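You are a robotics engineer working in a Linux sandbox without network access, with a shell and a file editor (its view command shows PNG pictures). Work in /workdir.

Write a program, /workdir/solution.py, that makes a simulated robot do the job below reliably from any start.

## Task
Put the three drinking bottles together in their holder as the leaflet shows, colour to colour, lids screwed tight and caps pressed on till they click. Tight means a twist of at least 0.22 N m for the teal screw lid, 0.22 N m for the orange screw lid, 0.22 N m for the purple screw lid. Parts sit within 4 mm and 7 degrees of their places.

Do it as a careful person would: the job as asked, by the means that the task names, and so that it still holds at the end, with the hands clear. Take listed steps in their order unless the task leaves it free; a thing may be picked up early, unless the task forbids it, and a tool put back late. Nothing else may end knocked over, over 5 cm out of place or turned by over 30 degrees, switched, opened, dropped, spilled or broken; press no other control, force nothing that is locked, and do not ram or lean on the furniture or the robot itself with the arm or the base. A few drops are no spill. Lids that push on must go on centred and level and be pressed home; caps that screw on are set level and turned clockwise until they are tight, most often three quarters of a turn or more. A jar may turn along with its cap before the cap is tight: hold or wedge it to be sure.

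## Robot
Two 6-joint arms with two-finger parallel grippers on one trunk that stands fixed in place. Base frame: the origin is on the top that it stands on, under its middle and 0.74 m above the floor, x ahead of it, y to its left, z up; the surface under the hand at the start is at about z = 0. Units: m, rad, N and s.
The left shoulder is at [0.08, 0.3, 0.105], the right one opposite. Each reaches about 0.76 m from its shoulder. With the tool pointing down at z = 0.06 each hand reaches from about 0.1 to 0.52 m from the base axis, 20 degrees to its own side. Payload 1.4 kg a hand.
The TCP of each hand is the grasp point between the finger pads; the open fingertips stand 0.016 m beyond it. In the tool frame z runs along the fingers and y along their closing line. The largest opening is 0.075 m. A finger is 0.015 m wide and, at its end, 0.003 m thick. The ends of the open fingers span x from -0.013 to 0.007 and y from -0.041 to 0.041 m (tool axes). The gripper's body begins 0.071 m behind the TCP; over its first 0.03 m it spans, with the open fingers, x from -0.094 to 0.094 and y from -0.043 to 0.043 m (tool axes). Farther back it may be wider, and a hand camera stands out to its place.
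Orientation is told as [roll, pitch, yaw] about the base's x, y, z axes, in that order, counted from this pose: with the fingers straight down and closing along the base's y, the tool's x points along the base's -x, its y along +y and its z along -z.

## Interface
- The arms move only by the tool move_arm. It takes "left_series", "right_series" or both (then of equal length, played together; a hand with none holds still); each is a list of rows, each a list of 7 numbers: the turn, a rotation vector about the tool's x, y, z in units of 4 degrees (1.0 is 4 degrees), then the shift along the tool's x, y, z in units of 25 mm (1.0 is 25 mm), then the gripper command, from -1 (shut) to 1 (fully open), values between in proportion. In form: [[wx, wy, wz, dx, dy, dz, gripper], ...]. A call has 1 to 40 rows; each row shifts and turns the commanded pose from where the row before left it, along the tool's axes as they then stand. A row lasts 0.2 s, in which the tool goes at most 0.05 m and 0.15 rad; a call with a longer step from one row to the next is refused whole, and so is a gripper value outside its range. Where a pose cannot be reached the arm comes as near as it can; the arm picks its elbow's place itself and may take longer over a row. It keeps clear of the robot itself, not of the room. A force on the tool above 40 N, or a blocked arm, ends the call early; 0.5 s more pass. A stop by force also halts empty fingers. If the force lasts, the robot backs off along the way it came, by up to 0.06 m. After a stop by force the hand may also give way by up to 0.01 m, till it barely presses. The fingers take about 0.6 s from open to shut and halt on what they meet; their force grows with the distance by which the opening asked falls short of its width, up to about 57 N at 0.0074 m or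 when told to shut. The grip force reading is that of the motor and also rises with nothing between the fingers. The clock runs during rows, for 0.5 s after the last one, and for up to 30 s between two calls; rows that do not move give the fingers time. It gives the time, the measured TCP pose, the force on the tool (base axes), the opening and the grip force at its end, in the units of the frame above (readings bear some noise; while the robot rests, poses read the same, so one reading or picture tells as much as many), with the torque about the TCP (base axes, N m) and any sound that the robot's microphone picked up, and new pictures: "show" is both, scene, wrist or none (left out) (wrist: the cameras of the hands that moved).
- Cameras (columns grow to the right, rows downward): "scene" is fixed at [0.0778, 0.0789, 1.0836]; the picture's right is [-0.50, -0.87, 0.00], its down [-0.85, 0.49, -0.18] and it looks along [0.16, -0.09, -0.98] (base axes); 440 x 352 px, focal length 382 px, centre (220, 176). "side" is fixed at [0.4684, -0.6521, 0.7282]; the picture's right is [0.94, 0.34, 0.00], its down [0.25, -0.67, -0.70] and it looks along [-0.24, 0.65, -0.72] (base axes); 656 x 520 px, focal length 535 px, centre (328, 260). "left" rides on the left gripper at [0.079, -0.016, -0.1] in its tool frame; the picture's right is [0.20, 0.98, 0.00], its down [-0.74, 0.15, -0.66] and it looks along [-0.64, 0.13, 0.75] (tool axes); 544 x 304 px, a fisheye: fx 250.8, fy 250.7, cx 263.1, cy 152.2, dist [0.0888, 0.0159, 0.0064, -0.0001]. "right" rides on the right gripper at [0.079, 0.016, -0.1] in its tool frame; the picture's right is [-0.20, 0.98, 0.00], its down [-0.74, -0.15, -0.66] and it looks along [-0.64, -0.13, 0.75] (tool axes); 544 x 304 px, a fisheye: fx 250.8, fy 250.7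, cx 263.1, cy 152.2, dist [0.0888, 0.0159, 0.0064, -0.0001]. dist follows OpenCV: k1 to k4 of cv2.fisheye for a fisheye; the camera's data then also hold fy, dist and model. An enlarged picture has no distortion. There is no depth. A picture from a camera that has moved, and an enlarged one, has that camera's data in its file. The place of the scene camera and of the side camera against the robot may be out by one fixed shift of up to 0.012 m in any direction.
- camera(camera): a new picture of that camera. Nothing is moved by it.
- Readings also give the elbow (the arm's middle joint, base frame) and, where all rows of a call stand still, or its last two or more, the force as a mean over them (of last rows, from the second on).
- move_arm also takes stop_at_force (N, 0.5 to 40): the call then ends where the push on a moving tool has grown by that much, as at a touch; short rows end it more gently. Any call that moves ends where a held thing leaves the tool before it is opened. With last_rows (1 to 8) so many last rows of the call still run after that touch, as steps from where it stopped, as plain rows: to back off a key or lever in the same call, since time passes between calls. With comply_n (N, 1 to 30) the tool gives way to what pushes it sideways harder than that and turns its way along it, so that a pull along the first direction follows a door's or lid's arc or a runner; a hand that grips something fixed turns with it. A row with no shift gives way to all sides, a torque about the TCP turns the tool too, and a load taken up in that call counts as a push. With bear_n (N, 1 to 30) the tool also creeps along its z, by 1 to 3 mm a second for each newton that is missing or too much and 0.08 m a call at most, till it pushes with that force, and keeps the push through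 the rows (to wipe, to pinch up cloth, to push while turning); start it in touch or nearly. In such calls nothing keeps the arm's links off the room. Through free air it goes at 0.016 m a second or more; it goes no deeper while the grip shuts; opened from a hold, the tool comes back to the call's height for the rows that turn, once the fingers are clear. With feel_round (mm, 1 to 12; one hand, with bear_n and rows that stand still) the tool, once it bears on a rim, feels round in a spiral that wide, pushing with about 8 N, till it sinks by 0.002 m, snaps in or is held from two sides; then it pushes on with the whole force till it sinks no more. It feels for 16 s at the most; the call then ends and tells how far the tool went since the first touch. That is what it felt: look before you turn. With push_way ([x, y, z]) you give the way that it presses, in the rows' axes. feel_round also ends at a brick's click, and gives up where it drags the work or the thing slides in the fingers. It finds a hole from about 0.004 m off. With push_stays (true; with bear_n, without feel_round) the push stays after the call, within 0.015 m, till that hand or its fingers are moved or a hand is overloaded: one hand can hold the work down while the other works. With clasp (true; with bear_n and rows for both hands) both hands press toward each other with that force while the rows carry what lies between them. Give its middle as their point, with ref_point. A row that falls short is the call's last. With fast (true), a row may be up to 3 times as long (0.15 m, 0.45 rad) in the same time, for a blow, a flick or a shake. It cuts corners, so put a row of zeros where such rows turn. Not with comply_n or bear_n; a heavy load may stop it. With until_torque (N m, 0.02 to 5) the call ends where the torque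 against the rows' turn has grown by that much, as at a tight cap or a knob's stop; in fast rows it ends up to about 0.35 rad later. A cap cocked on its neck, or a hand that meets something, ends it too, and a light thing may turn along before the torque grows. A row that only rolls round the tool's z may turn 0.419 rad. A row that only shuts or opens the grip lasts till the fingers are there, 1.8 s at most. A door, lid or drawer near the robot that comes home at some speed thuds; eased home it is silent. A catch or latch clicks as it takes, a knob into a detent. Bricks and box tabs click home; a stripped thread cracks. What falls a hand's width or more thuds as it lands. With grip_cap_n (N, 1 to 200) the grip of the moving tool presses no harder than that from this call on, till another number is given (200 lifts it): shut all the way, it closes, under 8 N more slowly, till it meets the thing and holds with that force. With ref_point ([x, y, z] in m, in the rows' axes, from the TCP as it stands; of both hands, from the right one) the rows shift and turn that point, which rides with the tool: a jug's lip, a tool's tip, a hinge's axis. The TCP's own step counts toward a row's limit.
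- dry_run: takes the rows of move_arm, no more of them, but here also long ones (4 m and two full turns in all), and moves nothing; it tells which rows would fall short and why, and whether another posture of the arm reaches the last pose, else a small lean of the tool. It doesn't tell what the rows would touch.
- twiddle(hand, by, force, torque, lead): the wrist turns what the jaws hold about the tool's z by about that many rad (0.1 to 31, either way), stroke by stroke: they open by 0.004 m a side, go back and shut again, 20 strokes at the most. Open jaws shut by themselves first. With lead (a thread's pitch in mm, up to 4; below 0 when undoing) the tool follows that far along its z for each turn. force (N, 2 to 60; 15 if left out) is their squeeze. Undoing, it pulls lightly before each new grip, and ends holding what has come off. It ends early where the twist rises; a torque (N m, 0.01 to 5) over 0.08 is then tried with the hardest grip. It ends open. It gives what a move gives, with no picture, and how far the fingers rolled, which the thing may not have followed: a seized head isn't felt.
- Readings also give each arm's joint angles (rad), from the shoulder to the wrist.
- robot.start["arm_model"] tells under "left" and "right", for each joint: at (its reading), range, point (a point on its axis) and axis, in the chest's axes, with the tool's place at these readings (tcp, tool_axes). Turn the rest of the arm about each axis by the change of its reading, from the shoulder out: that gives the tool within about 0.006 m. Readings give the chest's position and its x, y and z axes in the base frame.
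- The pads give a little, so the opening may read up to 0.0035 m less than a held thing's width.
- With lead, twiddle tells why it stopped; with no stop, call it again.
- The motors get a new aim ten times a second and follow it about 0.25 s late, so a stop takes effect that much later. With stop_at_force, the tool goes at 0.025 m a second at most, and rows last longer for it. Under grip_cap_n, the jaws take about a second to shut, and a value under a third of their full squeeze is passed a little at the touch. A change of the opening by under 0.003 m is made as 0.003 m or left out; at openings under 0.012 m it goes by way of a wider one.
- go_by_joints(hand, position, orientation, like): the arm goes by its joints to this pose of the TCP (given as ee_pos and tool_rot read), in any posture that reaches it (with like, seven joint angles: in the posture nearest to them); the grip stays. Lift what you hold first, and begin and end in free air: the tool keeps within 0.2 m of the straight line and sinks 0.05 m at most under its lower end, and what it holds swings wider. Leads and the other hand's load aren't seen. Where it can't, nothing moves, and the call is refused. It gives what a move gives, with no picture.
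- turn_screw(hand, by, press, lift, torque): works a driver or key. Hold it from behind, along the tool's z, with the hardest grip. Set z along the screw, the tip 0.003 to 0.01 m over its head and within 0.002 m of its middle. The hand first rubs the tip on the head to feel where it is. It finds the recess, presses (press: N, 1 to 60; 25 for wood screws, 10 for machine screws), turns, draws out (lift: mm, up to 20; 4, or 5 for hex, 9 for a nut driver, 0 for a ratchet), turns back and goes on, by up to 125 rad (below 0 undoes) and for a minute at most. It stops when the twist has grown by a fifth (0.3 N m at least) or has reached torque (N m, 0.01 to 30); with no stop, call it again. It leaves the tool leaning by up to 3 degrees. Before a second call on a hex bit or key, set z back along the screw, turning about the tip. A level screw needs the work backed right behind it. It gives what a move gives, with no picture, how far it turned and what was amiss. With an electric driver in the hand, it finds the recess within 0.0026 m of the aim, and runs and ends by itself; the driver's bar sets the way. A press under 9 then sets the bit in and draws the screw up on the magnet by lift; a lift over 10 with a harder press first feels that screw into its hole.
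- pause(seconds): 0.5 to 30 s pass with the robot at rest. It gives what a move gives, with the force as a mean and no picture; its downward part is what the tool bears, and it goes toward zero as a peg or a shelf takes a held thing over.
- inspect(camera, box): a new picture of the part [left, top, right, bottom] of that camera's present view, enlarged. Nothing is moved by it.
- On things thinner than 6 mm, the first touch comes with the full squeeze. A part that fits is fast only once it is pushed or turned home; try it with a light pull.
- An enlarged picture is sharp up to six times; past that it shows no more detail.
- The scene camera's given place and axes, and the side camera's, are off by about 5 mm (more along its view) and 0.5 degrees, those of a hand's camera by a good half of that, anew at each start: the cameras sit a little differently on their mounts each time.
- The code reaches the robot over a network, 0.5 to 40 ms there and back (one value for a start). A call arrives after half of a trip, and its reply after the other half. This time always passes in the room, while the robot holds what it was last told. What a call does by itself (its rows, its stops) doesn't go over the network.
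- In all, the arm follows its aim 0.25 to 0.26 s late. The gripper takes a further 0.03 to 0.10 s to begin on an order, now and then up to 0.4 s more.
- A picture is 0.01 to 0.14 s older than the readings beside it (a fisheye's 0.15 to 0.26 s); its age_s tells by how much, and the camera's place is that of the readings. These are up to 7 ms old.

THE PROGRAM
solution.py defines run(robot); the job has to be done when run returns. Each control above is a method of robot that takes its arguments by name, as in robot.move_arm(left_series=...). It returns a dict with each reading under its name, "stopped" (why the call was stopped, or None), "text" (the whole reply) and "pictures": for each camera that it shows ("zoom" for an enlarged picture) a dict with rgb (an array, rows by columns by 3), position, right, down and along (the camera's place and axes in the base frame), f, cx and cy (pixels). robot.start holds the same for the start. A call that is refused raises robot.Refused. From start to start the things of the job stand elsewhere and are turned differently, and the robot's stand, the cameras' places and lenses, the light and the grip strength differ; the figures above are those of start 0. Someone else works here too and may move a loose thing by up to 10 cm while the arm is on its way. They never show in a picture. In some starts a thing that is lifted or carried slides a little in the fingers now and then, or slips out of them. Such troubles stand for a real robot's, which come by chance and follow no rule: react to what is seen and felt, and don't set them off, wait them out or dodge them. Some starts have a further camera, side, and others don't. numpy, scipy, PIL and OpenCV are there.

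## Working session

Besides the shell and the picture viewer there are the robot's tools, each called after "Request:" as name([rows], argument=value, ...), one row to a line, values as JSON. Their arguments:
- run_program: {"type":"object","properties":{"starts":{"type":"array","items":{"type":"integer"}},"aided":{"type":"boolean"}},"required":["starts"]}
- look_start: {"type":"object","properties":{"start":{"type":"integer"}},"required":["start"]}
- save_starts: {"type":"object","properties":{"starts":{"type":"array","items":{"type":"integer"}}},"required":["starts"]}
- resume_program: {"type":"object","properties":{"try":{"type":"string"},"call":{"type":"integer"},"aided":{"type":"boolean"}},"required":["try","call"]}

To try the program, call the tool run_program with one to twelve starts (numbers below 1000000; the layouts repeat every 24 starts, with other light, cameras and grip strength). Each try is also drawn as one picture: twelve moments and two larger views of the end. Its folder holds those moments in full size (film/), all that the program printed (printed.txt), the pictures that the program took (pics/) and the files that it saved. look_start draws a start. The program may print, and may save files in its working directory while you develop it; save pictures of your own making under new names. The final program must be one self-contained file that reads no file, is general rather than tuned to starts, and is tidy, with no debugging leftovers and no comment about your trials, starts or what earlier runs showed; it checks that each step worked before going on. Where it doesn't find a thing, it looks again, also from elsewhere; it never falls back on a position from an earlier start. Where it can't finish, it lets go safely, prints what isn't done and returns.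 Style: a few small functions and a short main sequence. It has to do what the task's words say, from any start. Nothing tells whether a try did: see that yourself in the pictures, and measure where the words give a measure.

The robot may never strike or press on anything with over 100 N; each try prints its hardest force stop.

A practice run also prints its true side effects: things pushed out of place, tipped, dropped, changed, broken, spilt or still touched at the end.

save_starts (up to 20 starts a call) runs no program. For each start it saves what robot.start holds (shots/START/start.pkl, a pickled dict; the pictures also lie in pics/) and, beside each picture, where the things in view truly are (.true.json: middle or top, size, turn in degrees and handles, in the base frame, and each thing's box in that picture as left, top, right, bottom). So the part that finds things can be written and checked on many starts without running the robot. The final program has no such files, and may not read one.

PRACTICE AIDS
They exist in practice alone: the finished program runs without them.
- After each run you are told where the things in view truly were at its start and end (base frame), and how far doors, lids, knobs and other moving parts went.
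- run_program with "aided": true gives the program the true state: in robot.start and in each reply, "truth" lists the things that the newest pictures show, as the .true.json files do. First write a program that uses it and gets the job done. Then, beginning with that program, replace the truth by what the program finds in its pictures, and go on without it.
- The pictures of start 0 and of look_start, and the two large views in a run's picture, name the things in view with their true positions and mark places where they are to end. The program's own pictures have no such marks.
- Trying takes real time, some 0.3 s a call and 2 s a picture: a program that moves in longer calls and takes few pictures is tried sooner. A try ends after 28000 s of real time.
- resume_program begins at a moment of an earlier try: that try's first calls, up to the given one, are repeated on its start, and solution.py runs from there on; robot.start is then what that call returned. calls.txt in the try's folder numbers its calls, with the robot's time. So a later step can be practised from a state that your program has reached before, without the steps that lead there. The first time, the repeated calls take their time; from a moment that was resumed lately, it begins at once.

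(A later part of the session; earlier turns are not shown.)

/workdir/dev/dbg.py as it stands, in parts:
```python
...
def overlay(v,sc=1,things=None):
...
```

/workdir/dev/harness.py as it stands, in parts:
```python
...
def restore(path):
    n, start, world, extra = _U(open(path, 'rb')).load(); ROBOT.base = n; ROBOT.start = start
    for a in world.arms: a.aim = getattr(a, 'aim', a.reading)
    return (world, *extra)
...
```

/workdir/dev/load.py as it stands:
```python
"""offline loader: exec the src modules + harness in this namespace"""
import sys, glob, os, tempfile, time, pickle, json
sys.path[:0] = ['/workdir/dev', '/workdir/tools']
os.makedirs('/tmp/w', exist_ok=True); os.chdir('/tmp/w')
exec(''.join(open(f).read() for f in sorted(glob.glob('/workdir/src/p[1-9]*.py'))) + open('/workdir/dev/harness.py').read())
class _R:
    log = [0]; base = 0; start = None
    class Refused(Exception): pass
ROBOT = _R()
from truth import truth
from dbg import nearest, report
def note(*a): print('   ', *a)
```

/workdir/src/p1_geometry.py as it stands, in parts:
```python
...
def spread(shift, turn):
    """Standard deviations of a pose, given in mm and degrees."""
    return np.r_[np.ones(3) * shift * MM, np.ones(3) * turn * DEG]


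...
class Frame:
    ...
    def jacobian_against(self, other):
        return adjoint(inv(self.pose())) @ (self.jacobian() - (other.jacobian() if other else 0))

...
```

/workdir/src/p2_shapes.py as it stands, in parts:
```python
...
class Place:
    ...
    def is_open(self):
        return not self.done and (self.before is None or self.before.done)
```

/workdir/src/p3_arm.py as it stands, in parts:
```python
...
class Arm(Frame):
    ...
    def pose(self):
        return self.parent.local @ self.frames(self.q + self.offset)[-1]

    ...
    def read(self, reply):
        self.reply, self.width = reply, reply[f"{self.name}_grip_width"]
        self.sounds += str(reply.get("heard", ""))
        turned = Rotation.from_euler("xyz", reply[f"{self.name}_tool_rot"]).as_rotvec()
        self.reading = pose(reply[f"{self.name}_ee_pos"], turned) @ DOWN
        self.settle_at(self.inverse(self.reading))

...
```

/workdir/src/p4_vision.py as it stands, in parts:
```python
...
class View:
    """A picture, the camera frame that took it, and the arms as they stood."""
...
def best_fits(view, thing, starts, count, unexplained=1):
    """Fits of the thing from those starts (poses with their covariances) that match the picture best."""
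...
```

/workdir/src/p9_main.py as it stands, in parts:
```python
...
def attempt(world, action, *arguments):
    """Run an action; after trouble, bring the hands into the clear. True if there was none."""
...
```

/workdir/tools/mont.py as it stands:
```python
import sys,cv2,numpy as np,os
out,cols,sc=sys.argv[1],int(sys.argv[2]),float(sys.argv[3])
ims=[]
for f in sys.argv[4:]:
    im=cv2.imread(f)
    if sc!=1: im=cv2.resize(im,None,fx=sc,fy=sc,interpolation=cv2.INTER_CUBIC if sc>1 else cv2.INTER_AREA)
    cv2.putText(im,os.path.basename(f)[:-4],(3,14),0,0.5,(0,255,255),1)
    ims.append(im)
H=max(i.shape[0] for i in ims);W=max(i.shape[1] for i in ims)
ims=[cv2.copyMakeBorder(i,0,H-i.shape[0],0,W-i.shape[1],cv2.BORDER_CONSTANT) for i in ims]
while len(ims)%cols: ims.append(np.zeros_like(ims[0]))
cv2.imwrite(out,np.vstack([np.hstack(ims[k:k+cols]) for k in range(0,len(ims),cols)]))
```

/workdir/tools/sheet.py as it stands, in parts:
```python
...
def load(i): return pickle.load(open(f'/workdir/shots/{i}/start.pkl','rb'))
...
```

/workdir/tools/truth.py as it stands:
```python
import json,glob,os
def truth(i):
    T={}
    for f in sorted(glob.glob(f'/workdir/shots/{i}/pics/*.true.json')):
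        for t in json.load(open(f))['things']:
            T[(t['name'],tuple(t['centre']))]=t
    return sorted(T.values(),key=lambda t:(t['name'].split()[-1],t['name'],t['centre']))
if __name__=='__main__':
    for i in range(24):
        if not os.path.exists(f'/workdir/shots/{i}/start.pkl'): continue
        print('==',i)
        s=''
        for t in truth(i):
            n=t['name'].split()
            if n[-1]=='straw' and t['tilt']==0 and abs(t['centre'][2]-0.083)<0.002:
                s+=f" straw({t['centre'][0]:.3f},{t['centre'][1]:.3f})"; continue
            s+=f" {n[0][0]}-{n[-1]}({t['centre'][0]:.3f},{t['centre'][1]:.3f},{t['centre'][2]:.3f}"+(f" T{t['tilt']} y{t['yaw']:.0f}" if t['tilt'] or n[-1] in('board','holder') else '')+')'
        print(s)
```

View /workdir/runs/023_start5/film.png

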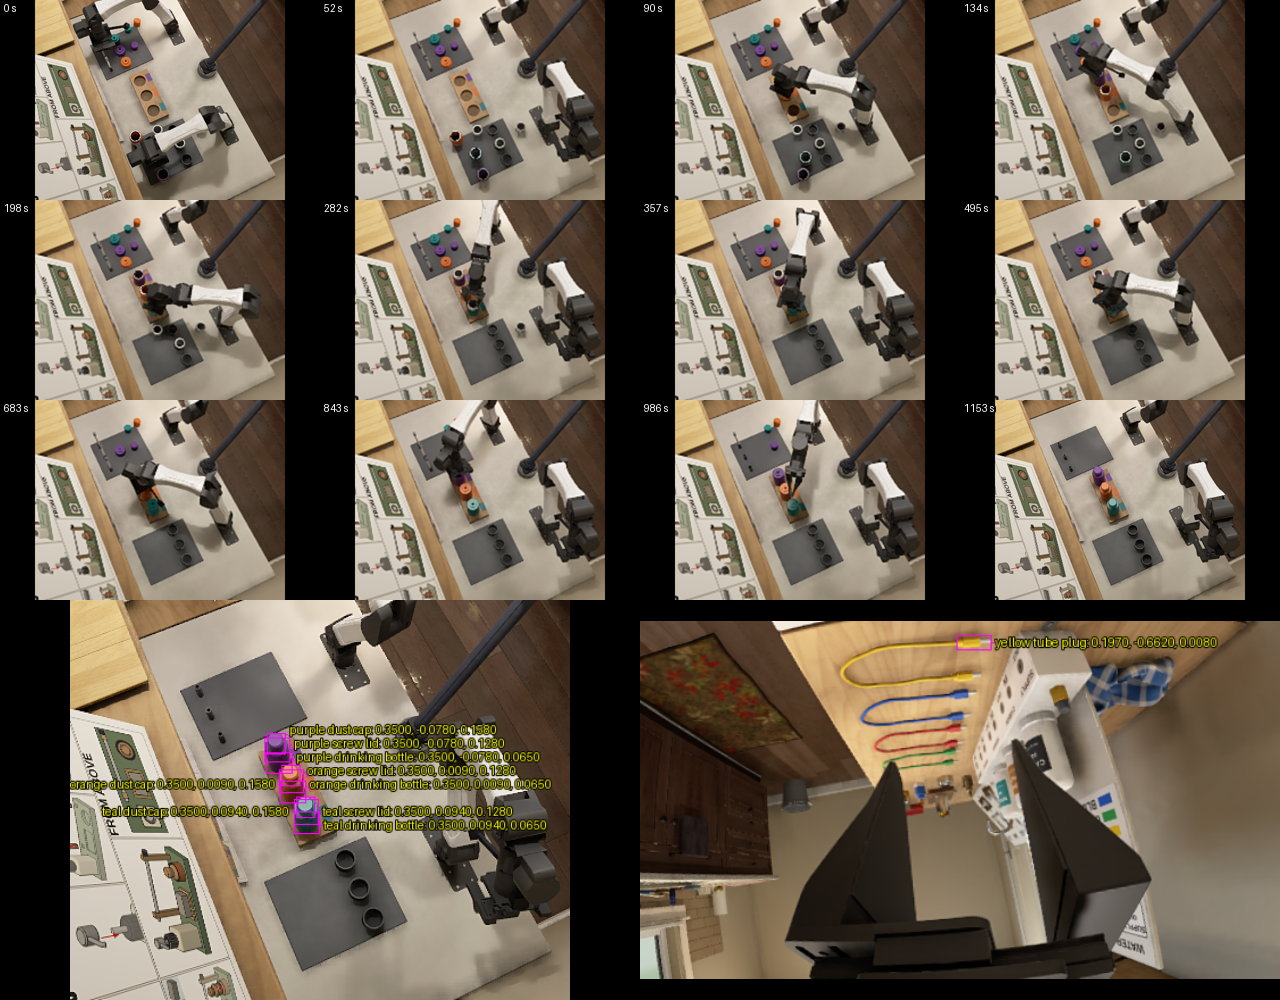

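```bash
cd /workdir && cat > tools/tr.py <<'E'
"""tr.py run word [from to]: true places of matching things whenever they change"""
import sys,pickle,numpy as np
L=pickle.load(open(f'/workdir/runs/{sys.argv[1]}/log.pkl','rb'))
a,b=(int(sys.argv[3]),int(sys.argv[4])) if len(sys.argv)>3 else (0,10**9)
seen=[]
for i,(n,k,r,dt) in enumerate(L):
    if a<=i<=b:
        for t in r.get('truth',[]):
            if sys.argv[2] in t['name']:
                c=np.r_[t['centre'],t['tilt']/2000]
                if not any(nm==t['name'] and np.abs(c-x).max()<.0025 for nm,x in seen[-40:]):
                    seen.append((t['name'],c)); print(i,t['name'],t['centre'],'tilt',t['tilt'],'yaw',t['yaw'])
E
python tools/tr.py 023_start5 'teal drink' 0 180; sed -n '/^\[2[4-9]\]/p;/^\[14[0-4]\]/p;/^\[15[6-9]\]/p;/^\[16[01]\]/p' runs/023_start5/notes.txt | cut -c1-200; python tools/mont.py view/m.png 3 0.7 runs/023_start5/ov/00{28,29}.jpg runs/023_start5/ov/01{43,44,60,61}.jpg
```

```text
0 teal drinking bottle [0.428, 0.298, 0.065] tilt 0 yaw -90.0
27 teal drinking bottle [0.396, 0.331, 0.065] tilt 0 yaw -87.0
147 teal drinking bottle [0.394, 0.341, 0.065] tilt 0 yaw -108.0
[24]   see hand K:77 U!:29 U!:33
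[25]   move right 24 err [1.4 0.  0. ] [-0.1  0.1  0.2] F [0.3, 0.1, 0.0] T [-0.03, -0.02, 0.02] w 0.075  
[25] plan teal bottle 0.005751817379373954 left [ 0.4989 -0.0327 -0.866   0.      0.      0.078 ] [0.0115 0.001  0.9999 0.4271 0.2925 0.0088]
[27]   move left 13 err [ 0.1 -0.7  4.4] [-0.  -0.5 -0.2] F [-0.2, 0.8, 0.0] T [0.0, 0.0, -0.03] w 0.0719  
[28]   see hand tB:none oB:89
[29]   see scene tB:none oB:85 pB:59
[29] TROUBLE the teal bottle or a thing beside it does not show where it was
[140]   see hand tB:none K:66
[141]   see scene tB:50 K:51 U:54
[142]   move left 2 err [-0.6 -1.5 -0.8] [-0.1 -0.1 -0.2] F [-2.9, -0.5, -1.0] T [-0.01, 0.0, -0.02] w 0.0716  
[143]   see hand tB:none K:69
[144]   see scene tB:none U:58
[144] TROUBLE the teal bottle or a thing beside it does not show where it was
[156]   see scene H:78 oB:64 pB:46 K:87 K:87 K:55 tL:72 oL:70 pL:74 S:72 S:72 S:66 tC:79 oC:80 pC:80 U:63 U:62 U:52
[156]   found tB[0.392 0.336 0.065]z1.00 lost missing
[157]   move left 1 err [-1.3 -0.6  0.8] [0.3 0.2 0.2] F [1.4, 0.3, 0.6] T [-0.01, 0.0, 0.04] w 0.0716  
[157] plan teal bottle 0.35823207865404105 left [ 0.8642 -0.0566 -0.5     0.      0.      0.078 ] [0.0495 0.0504 0.9975 0.3889 0.3327 0.0084]
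[159]   move left 12 err [-0.6 -0.4  2.2] [ 0.2 -0.  -0. ] F [-0.9, 0.6, 1.4] T [-0.03, 0.0, 0.03] w 0.0716  
[160]   see hand tB:none K:65
[161]   see scene tB:none K:58
[161] TROUBLE the teal bottle or a thing beside it does not show where it was
```

View /workdir/view/m.png

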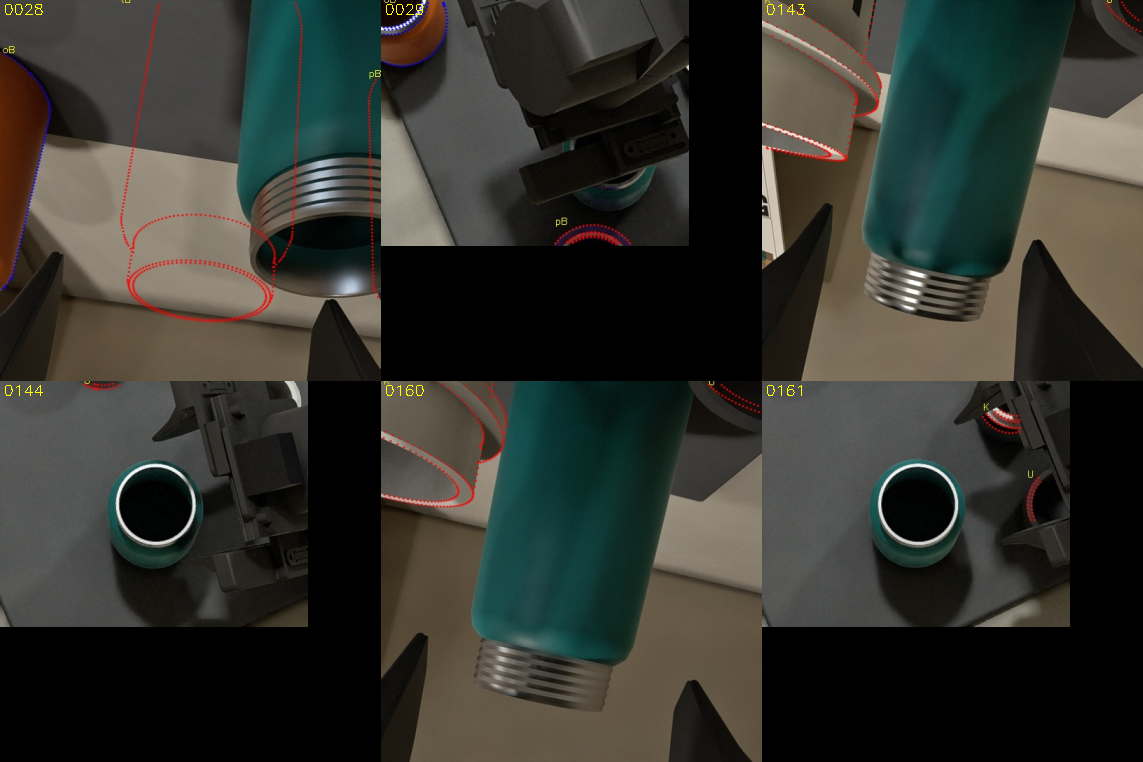

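```bash
cd /workdir && cat >> dev/load.py <<'E'

class Stop(BaseException): pass
class Replay:
    """returns the logged replies of a run, whatever is asked"""
    class Refused(Exception): pass
    def __init__(s, run):
        s.dir = f'/workdir/runs/{run}'; s.L = pickle.load(open(s.dir + '/log.pkl', 'rb'))
        s.start = s.L[0][2]; s.base = 0; s.until = 10 ** 9
        files = sorted((f for f in glob.glob(s.dir + '/pics/*.png') if not os.path.basename(f).startswith('000')), key=lambda f: int(os.path.basename(f).split('_')[0]))
        calls = [i for i, l in enumerate(s.L) if l[0] in ('inspect', 'camera')]
        assert len(files) == len(calls), (len(files), len(calls))
        s.files = dict(zip(calls, files))
    def picture(s, i):
        p = json.load(open(s.files[i][:-3] + 'json')); p['rgb'] = cv2.imread(s.files[i])[..., ::-1].copy()
        return p
    def __getattr__(s, n):
        if n.startswith('__') or n == 'troubles': raise AttributeError(n)
        def f(**k):
            i = len(s.log)
            if i > s.until: raise Stop
            name, _, r, _ = s.L[i]
            if name != n: print('diverged at', i, name, n); raise Stop
            if i in s.files: r = dict(r, pictures={'zoom' if n == 'inspect' else k['camera']: s.picture(i)})
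            s.log.append((n, k, r, 0)); return r
        return f
VIEWS = {}
_vi = View.__init__
def _vinit(self, world, picture, camera, offset):
    _vi(self, world, picture, camera, offset)
    if picture is not ROBOT.start['pictures'].get('scene') and all(picture is not p for p in ROBOT.start['pictures'].values()):
        VIEWS['last'] = self
        if len(ROBOT.log) - 1 == VIEWS.get('stop'): raise Stop
View.__init__ = _vinit
def replay(run, until, view=False, ck=None):
    """the world as it stood after call `until` (with view: just as that call's picture came in)"""
    global ROBOT
    ROBOT = Replay(run)
    cks = {int(f.split('_')[-1][:-4]): f for f in glob.glob(ROBOT.dir + '/ck_*_*.pkl')}
    n = max(k for k in cks if k < until) if ck is None else ck
    w, = restore(cks[n]); ROBOT.base = 0; ROBOT.log = ROBOT.L[:n + 1]; ROBOT.until = until
    VIEWS['stop'] = until if view else None
    kind = os.path.basename(cks[n]).split('_')[1]
    try:
        while True: attempt(w, advance, kind, [p for p in w.places[kind] if p.is_open()])
    except Stop: pass
    VIEWS['stop'] = None
    return w
def sig(t, other=None):
    H = t.jacobian_against(other); return np.sqrt(np.diag(H @ t.belief.P @ H.T)) / spread(1, 1)
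def show(view, name='m', sc=1):
    cv2.imwrite(f'/workdir/view/{name}.png', overlay(view, sc))
E
cat runs/023_start5/pics/$(ls runs/023_start5/pics | grep json | sed -n 30p); export OMP_NUM_THREADS=1 OPENBLAS_NUM_THREADS=1; python - <<'E'
exec(open('/workdir/dev/load.py').read())
note=lambda *a:None
w=replay('023_start5',140,True); v=VIEWS['last']; t=w.parts['bottle'][0]
print(t.pose()[:3,2:].T,sig(t),sig(t,v.camera),t.trust)
for s in (0,2,4,6):
    H = t.jacobian_against(v.camera); C=H@w.belief.P@H.T+np.diag(spread(s,s/2)**2)
    for f in best_fits(v,t,[(t.pose(),C)],2): print(s,f.quality,f.surprise,f.share,f.pose[:3,2:].T.ravel())
E
```

```text
{"position": [0.4734, 0.434, 1.3483], "right": [-0.9109, 0.4126, 0.0], "down": [0.3925, 0.8664, -0.3086], "along": [-0.1274, -0.2811, -0.9512], "f": 1450.3, "cx": 659.9, "cy": -175.9, "age_s": 0.067}[[0.0444 0.0444 0.998 ]
 [0.391  0.3236 0.0123]] [1.4747 1.1688 0.6556 0.1658 0.178  6.    ] [1.0701 0.9984 1.0322 0.2871 0.2707 6.0073] 0.45
0 0.767340201681351 7.513753531722244 0.7523809523809524 [0.0261 0.0088 0.9996 0.3926 0.3272 0.009 ]
2 0.6912860722118347 3.5685854624887448 0.7540983606557377 [0.0169 0.0086 0.9998 0.3925 0.3272 0.0078]
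4 0.6998120100219792 1.9317483256111518 0.7552447552447552 [0.0163 0.0086 0.9998 0.3926 0.3272 0.0078]
6 0.7007621736250141 1.3098952048450647 0.7552447552447552 [0.0161 0.0086 0.9998 0.3926 0.3272 0.0078]
```

```bash
cd /workdir && sed -n '/^\[69[0-9]\]/p;/^\[7[012][0-9]\]/p' runs/023_start0/notes.txt | cut -c1-220; sed -n '/^\[11[5-9]\]/p;/^\[1[23][0-9]\]/p' runs/023_start0/notes.txt | cut -c1-250; python tools/mont.py view/m.png 3 0.7 runs/023_start0/ov/070{2,3,4}.jpg runs/023_start0/ov/01{16,21,37}.jpg
```

```text
[692]   move left 39 err [1.6 1.  5.5] [-0.5 -0.2  0.2] F [-1.1, 1.1, 0.9] T [-0.03, 0.0, -0.04] w 0.0281  
[693]   see hand S:79
[694]   see scene S:79 S:60
[695]   move left 2 err [ 0.   1.  -1.8] [-0.   0.2  0. ] F [-6.2, 8.3, 0.1] T [-0.09, -0.04, -0.02] w 0.0281  
[696]   see hand S:74
[697]   see scene S:83 S:59
[698]   move left 2 err [1.  1.3 0.3] [ 0.2  0.1 -0.1] F [-1.5, 2.2, 0.6] T [-0.03, -0.02, 0.03] w 0.0281  
[699] width 0.0125 57.6
[700]   move left 4 err [ 1.5 -2.3 -9.7] [ 0.7  0.4 -0.1] F [2.3, -3.7, -1.9] T [-0.06, -0.03, -0.04] w 0.0125  
[701]   move left 8 err [-2.   0.6  1.6] [-0.3 -0.3  0.2] F [1.0, -1.3, 0.8] T [-0.01, -0.01, -0.02] w 0.0125  
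[702]   see hand pL:none S:74
[703]   see scene pL:none S:none
[704]   see hand H:none S:73
[705]   see scene H:none tL:69 oL:56 S:73
[705] TROUBLE the purple lid does not show where it was
[706] checkpoint straw_706
[707]   move left 26 err [-1.6  0.8  0.3] [-0.   0.2  0.1] F [0.6, -0.5, -1.2] T [0.04, 0.04, -0.01] w 0.0125  
[716]   see scene H:75 tB:77 oB:81 pB:69 tL:62 oL:63 pL:68 S:70 S:67 tC:75 oC:75 pC:78 U:71 U:69 U:68 V:48 V:51
[717]   move left 26 err [0.4 0.8 3.4] [-0.1 -0.3  0.1] F [0.2, -0.1, 0.6] T [0.04, -0.01, 0.01] w 0.0125  
[718]   see hand pL:none S:75
[719]   see scene pL:none S:none
[720]   see hand H:none S:73
[721]   see scene H:none tL:69 S:72
[721] TROUBLE the purple lid does not show where it was
[722] checkpoint straw_722
[723]   move left 26 err [-0.5 -1.8 -2.6] [ 0.1 -0.  -0.2] F [0.9, -0.5, -1.1] T [0.06, 0.03, 0.03] w 0.0125  
[115]   move left 3 err [-0.4  0.7 18.5] [-0.6 -2.1  0.7] F [-3.0, 1.6, 4.4] T [0.12, 0.21, -0.02] w 0.0559 push 
[116]   move left 1 err [0.5 1.1 1.1] [0.2 0.1 0.4] F [-0.6, 0.7, -1.3] T [0.0, -0.05, 0.01] w 0.0559 push 
[117]   see hand H:none oB:64
[118]   see scene H:72 tB:60 oB:62 pB:69
[118] trial [ 2.3159 28.1843  1.3751] [('teal drinking bottle', [0.351, 0.094, 0.065], 3.0, 0), ('orange drinking bottle', [0.352, 0.008, 0.089], -170.0, 0), ('purple drinking bottle', [0.349, -0.078, 0.065], -175.0, 0), ('wooden bottle holder', [0.3
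[119]   move left 1 err [-0.2  0.4  0.8] [ 0.1 -0.1  0.1] F [-0.2, 0.9, -1.7] T [0.0, 0.0, 0.0] w 0.0559  
[120]   see hand H:none oB:64
[121]   see scene H:48 tB:62 oB:59 pB:69
[121] line up [ 0.6263 33.7491  0.1822]
[122]   move left 3 err [-0.4  0.3 18.7] [-0.5 -2.2  0.5] F [-3.1, 1.5, 4.6] T [0.12, 0.17, -0.01] w 0.0559 push 
[123]   move left 1 err [0.6 0.8 1.7] [ 0.2 -0.1  0.4] F [0.5, 1.9, -1.7] T [0.07, -0.06, 0.01] w 0.0559 push 
[124]   see hand H:none oB:64
[125]   see scene H:57 tB:62 oB:63 pB:66
[125] trial [ 2.43   28.8067  1.4819] [('teal drinking bottle', [0.351, 0.094, 0.065], 3.0, 0), ('orange drinking bottle', [0.352, 0.007, 0.09], -169.0, 0), ('purple drinking bottle', [0.35, -0.078, 0.065], -175.0, 0), ('wooden bottle holder', [0.34,
[126]   move left 1 err [ 0.2 -0.7 -0.8] [-0.1  0.2  0.1] F [-0.8, 0.4, -2.2] T [0.01, -0.04, 0.0] w 0.0559  
[127]   move left 1 err [ 0.3 -0.5  0. ] [-0.2  0.2 -0. ] F [-0.7, 0.4, -1.5] T [0.0, -0.03, 0.01] w 0.0559  
[128]   move left 1 err [ 0.1 -0.6  0.7] [-0.2  0.2 -0. ] F [0.4, 0.0, -1.1] T [0.02, 0.05, -0.03] w 0.0559  
[129]   move left 1 err [ 0.4 -0.3  0.7] [-0.2  0.1  0.1] F [0.3, -1.3, -0.4] T [-0.01, 0.02, 0.03] w 0.0559  
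[130]   see hand H:54 oB:63
[131]   see scene H:64 tB:61 oB:60 pB:68
[131] line up [ 1.244  30.8146  0.3381]
[132]   move left 1 err [ 0.2  0.1 -1.6] [-0.  -0.   0.1] F [0.7, -1.4, -1.9] T [0.06, 0.02, -0.02] w 0.0559  
[133]   see hand H:51 oB:64
[134]   see scene H:57 tB:60 oB:61 pB:70
[134] line up [ 0.3865 31.0964  0.1719]
[135]   move left 2 err [-0.8  0.4 15.5] [-0.6 -2.   0.4] F [-2.7, 1.3, 2.8] T [0.0, 0.26, -0.05] w 0.0559 push 
[136]   move left 1 err [0.1 1.  1.7] [ 0.4 -0.4 -0.1] F [-0.7, -0.1, -1.9] T [0.0, -0.02, 0.04] w 0.0559 push 
[137]   see hand H:none oB:64
[138]   see scene H:64 tB:61 oB:66 pB:67
[138] trial [ 2.4006 25.7692  2.1012] [('teal drinking bottle', [0.351, 0.094, 0.065], 3.0, 0), ('orange drinking bottle', [0.351, 0.008, 0.088], -169.0, 1), ('purple drinking bottle', [0.35, -0.078, 0.065], -175.0, 0), ('wooden bottle holder', [0.34
[138] TROUBLE the orange bottle does not go in
[139]   move left 2 err [-0.1  1.  -1.1] [ 0.2  0.1 -0.1] F [-0.1, -0.3, -1.6] T [0.01, -0.03, -0.01] w 0.0559  [ WARN:0@0.015] global loadsave.cpp:275 findDecoder imread_('runs/023_start0/ov/0116.jpg'): can't open/read file: check file path/integrity
Traceback (most recent call last):
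  File "/workdir/tools/mont.py", line 6, in <module>
    if sc!=1: im=cv2.resize(im,None,fx=sc,fy=sc,interpolation=cv2.INTER_CUBIC if sc>1 else cv2.INTER_AREA)
                 ~~~~~~~~~~^^^^^^^^^^^^^^^^^^^^^^^^^^^^^^^^^^^^^^^^^^^^^^^^^^^^^^^^^^^^^^^^^^^^^^^^^^^^^^^
cv2.error: OpenCV(4.12.0) /io/opencv/modules/imgproc/src/resize.cpp:4208: error: (-215:Assertion failed) !ssize.empty() in function 'resize'
```

View /workdir/view/m.png

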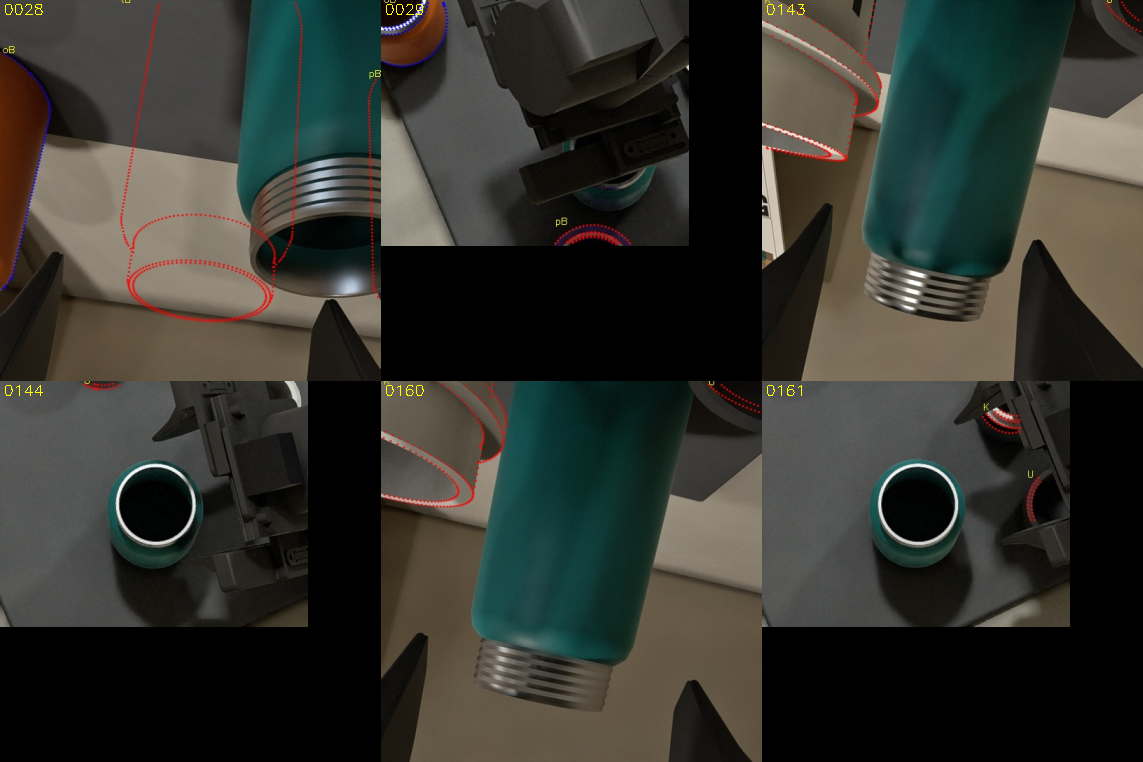

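```bash
cd /workdir && python tools/mont.py view/m.png 3 0.7 runs/023_start0/ov/070{2,3,4}.jpg runs/023_start0/ov/01{33,34,37}.jpg; sed -n '/^\[9[0-9]\]/p;/^\[10[0-9]\]/p' runs/023_start0/notes.txt | cut -c1-150 | grep -E "plan|line|trial|see"
```

```text
[91]   see hand H:66 oB:58
[92]   see scene oB:87
[94]   see hand H:80 oB:61
[95]   see scene oB:89
[100]   see hand H:41 oB:61
[101]   see scene H:none tB:65 oB:58 pB:61
[105]   see hand H:none oB:65
[106]   see scene H:53 tB:60 oB:59 pB:69
[106] line up [ 0.3432 31.84    0.1988]
[109]   see hand H:none oB:65
```

View /workdir/view/m.png

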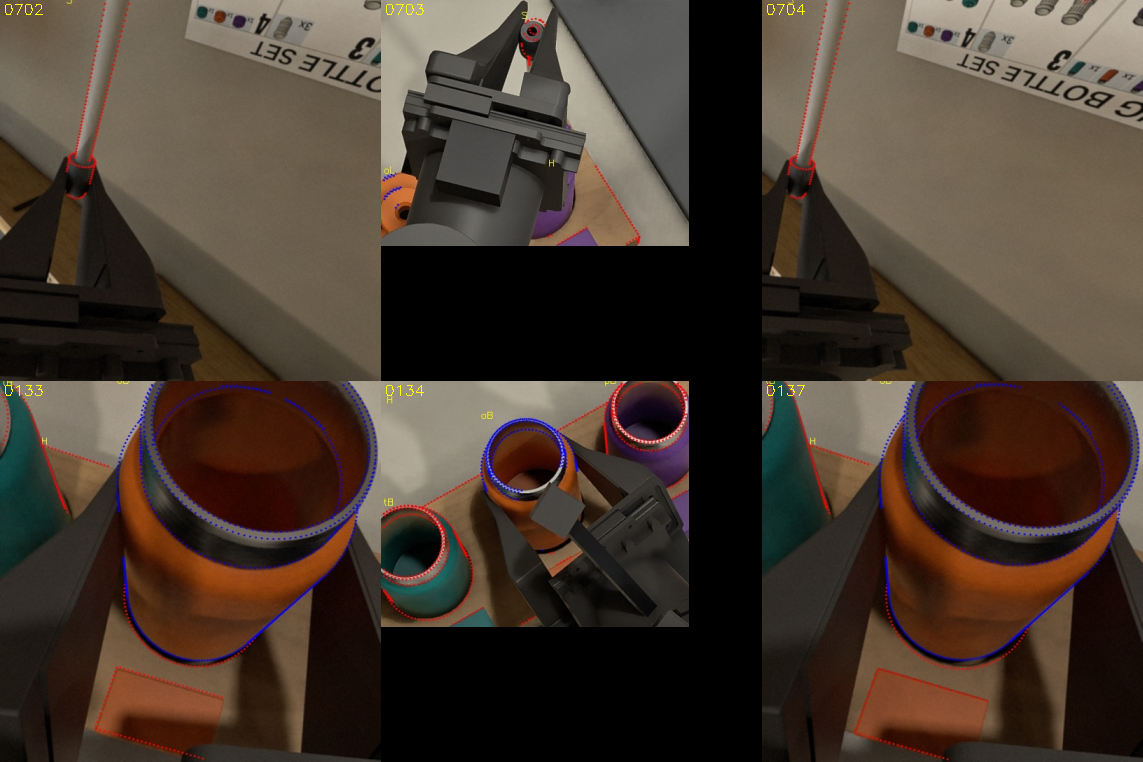

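```bash
cd /workdir && for s in 5 0 10; do echo == $s; grep -E "plan|trial|line up|confirm" runs/023_start$s/notes.txt | awk '/plan/{printf "\n%s %s %s %s", $1,$3,$4,substr($5,1,3); next} /line up/{printf " L"; next} /trial/{s=$0; sub(/\] \[\(.*/,"",s); sub(/.*trial \[/,"",s); split(s,a," "); printf " T(%.1f,%.0f,%.1f)",a[1],a[2],a[3]; next} /confirm/{s=$0; sub(/\] \[\(.*/,"",s); sub(/.*(True|False) \[/,"",s); split(s,a," "); printf " C(%.1f,%.1f,%.1f)",a[1],a[2],a[3]}' ; echo; done
```

```text
== 5

[25] teal bottle 0.0
[42] orange bottle 0.0 L L T(1.2,29,1.4) L T(1.8,9,0.3) C(1.5,2.8,0.6)
[93] purple bottle 0.0 L L T(1.6,15,0.7) C(0.8,1.2,0.5)
[137] teal bottle 0.2
[157] teal bottle 0.3
[173] teal bottle 0.7 L T(1.9,6,0.5) C(1.4,1.3,0.4)
[209] basket 0.11590827970235507 lef L L T(1.2,44,0.5) C(1.6,0.8,0.3)
[250] basket 0.1453696425354321 rig L T(0.7,41,0.1) C(0.9,0.2,0.1)
[289] basket 0.2787996348959781 rig L T(1.0,36,0.2) C(1.5,0.2,0.1)
[326] teal lid 0.3 L L L L T(0.2,9,0.4) C(0.3,9.3,0.2) C(0.2,-0.5,0.1)
[452] orange lid 0.3 L L T(4.2,13,0.3) L L T(1.0,9,0.0) C(0.6,8.7,0.3) C(0.8,-0.7,0.2)
[609] purple lid 0.2 L L T(0.2,9,0.3) C(0.2,8.8,0.1) C(0.1,-0.5,0.3)
[726] straw 0.883994471538582 rig L L T(0.4,109,0.3) C(0.8,-0.5,0.3)
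[768] straw 0.8979118655438287 rig L L T(1.5,111,0.4) C(0.7,-0.3,0.1)
[813] straw 0.9145781961682421 rig L T(1.1,106,0.3) C(0.7,-0.6,0.2)
[851] purple cap 0.6 L L L T(0.4,2,1.1) C(0.1,0.0,0.1)
[895] orange cap 0.8 L L T(0.1,1,0.9) C(0.1,0.1,0.3)
[934] teal cap 1.0 L L T(1.6,3,1.0) C(0.2,0.1,0.1)
== 0

[16] teal bottle 0.0 L T(0.8,9,0.0) C(1.4,1.3,0.7)
[52] purple bottle 1.2 L T(2.7,10,0.9) C(1.8,-1.4,1.0)
[88] orange bottle 5.2 L T(2.0,25,2.0) L T(2.3,28,1.4) L T(2.4,29,1.5) L L T(2.4,26,2.1) L T(0.5,10,0.2) C(0.8,2.1,0.7)
[181] basket 0.1326634197167725 lef L T(1.0,42,0.3) C(0.9,0.2,0.3)
[220] basket 0.13796404381287478 rig L T(0.7,42,0.3) C(0.8,0.3,0.1)
[257] basket 0.2562790642100714 lef L T(1.2,42,0.2) C(0.7,0.6,0.3)
[293] orange lid 0.2 L L T(0.2,9,0.1) C(0.1,8.7,0.3) C(0.3,-0.4,0.2)
[411] teal lid 0.3 L L T(0.7,9,0.5) C(0.2,8.7,0.2) C(0.3,-1.3,0.3)
[528] purple lid 0.1 L L T(0.3,9,0.4) C(0.1,8.7,0.2) C(0.7,-0.6,0.3)
[649] straw 0.8781527095306895 rig L L T(0.3,109,0.3) C(0.1,0.3,0.2)
[689] straw 0.7861490285276628 lef
== 10

[46] purple bottle 0.0
[81] purple bottle 0.2 L T(0.7,23,1.0) L T(1.5,10,0.4) C(2.1,2.0,0.3)
[133] orange bottle 2.4 L L T(1.4,5,0.2) C(1.6,-0.2,0.5)
[177] teal bottle 11.
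[208] teal bottle 1.7 L L T(5.9,27,2.8) L L T(4.5,26,1.9) L T(12.6,26,2.4) L L T(1.6,8,0.2) C(1.8,-0.8,0.4)
[304] basket 0.14557219392882104 lef L L T(1.3,41,0.1) C(0.6,0.2,0.3)
[344] basket 0.24727175856847766 lef L T(0.5,40,0.1) C(2.1,1.1,0.5)
[381] basket 0.2507841819860196 lef L T(0.5,40,0.6) C(1.5,1.3,0.3)
[420] teal lid 0.1 L L T(0.3,9,0.0) C(0.3,9.2,0.1) C(0.8,-0.1,0.1)
[541] purple lid 0.1 L L T(0.1,9,0.3) C(0.3,8.6,0.2) C(0.8,0.0,0.1)
[657] orange lid 0.2 L L T(0.1,9,0.2) C(0.1,8.8,0.3) C(0.3,-0.1,0.1)
[785] straw 0.7574459879435007 rig L L T(1.0,111,0.2) C(1.1,-0.3,0.2)
[831] straw 0.891483767213991 rig L T(0.5,111,0.4) C(0.6,-0.2,0.1)
[870] straw 0.9043681403817672 rig L L L T(0.6,115,1.2) C(0.4,-0.2,0.1)
[922] orange cap 0.5 L L T(0.4,1,0.7) C(0.2,0.1,0.2)
[962] purple cap 0.6 L L L T(0.6,1,1.2) C(0.1,0.1,0.1)
[1012] teal cap 0.8 L L T(0.4,2,1.1) C(0.3,0.3,0.1)
```

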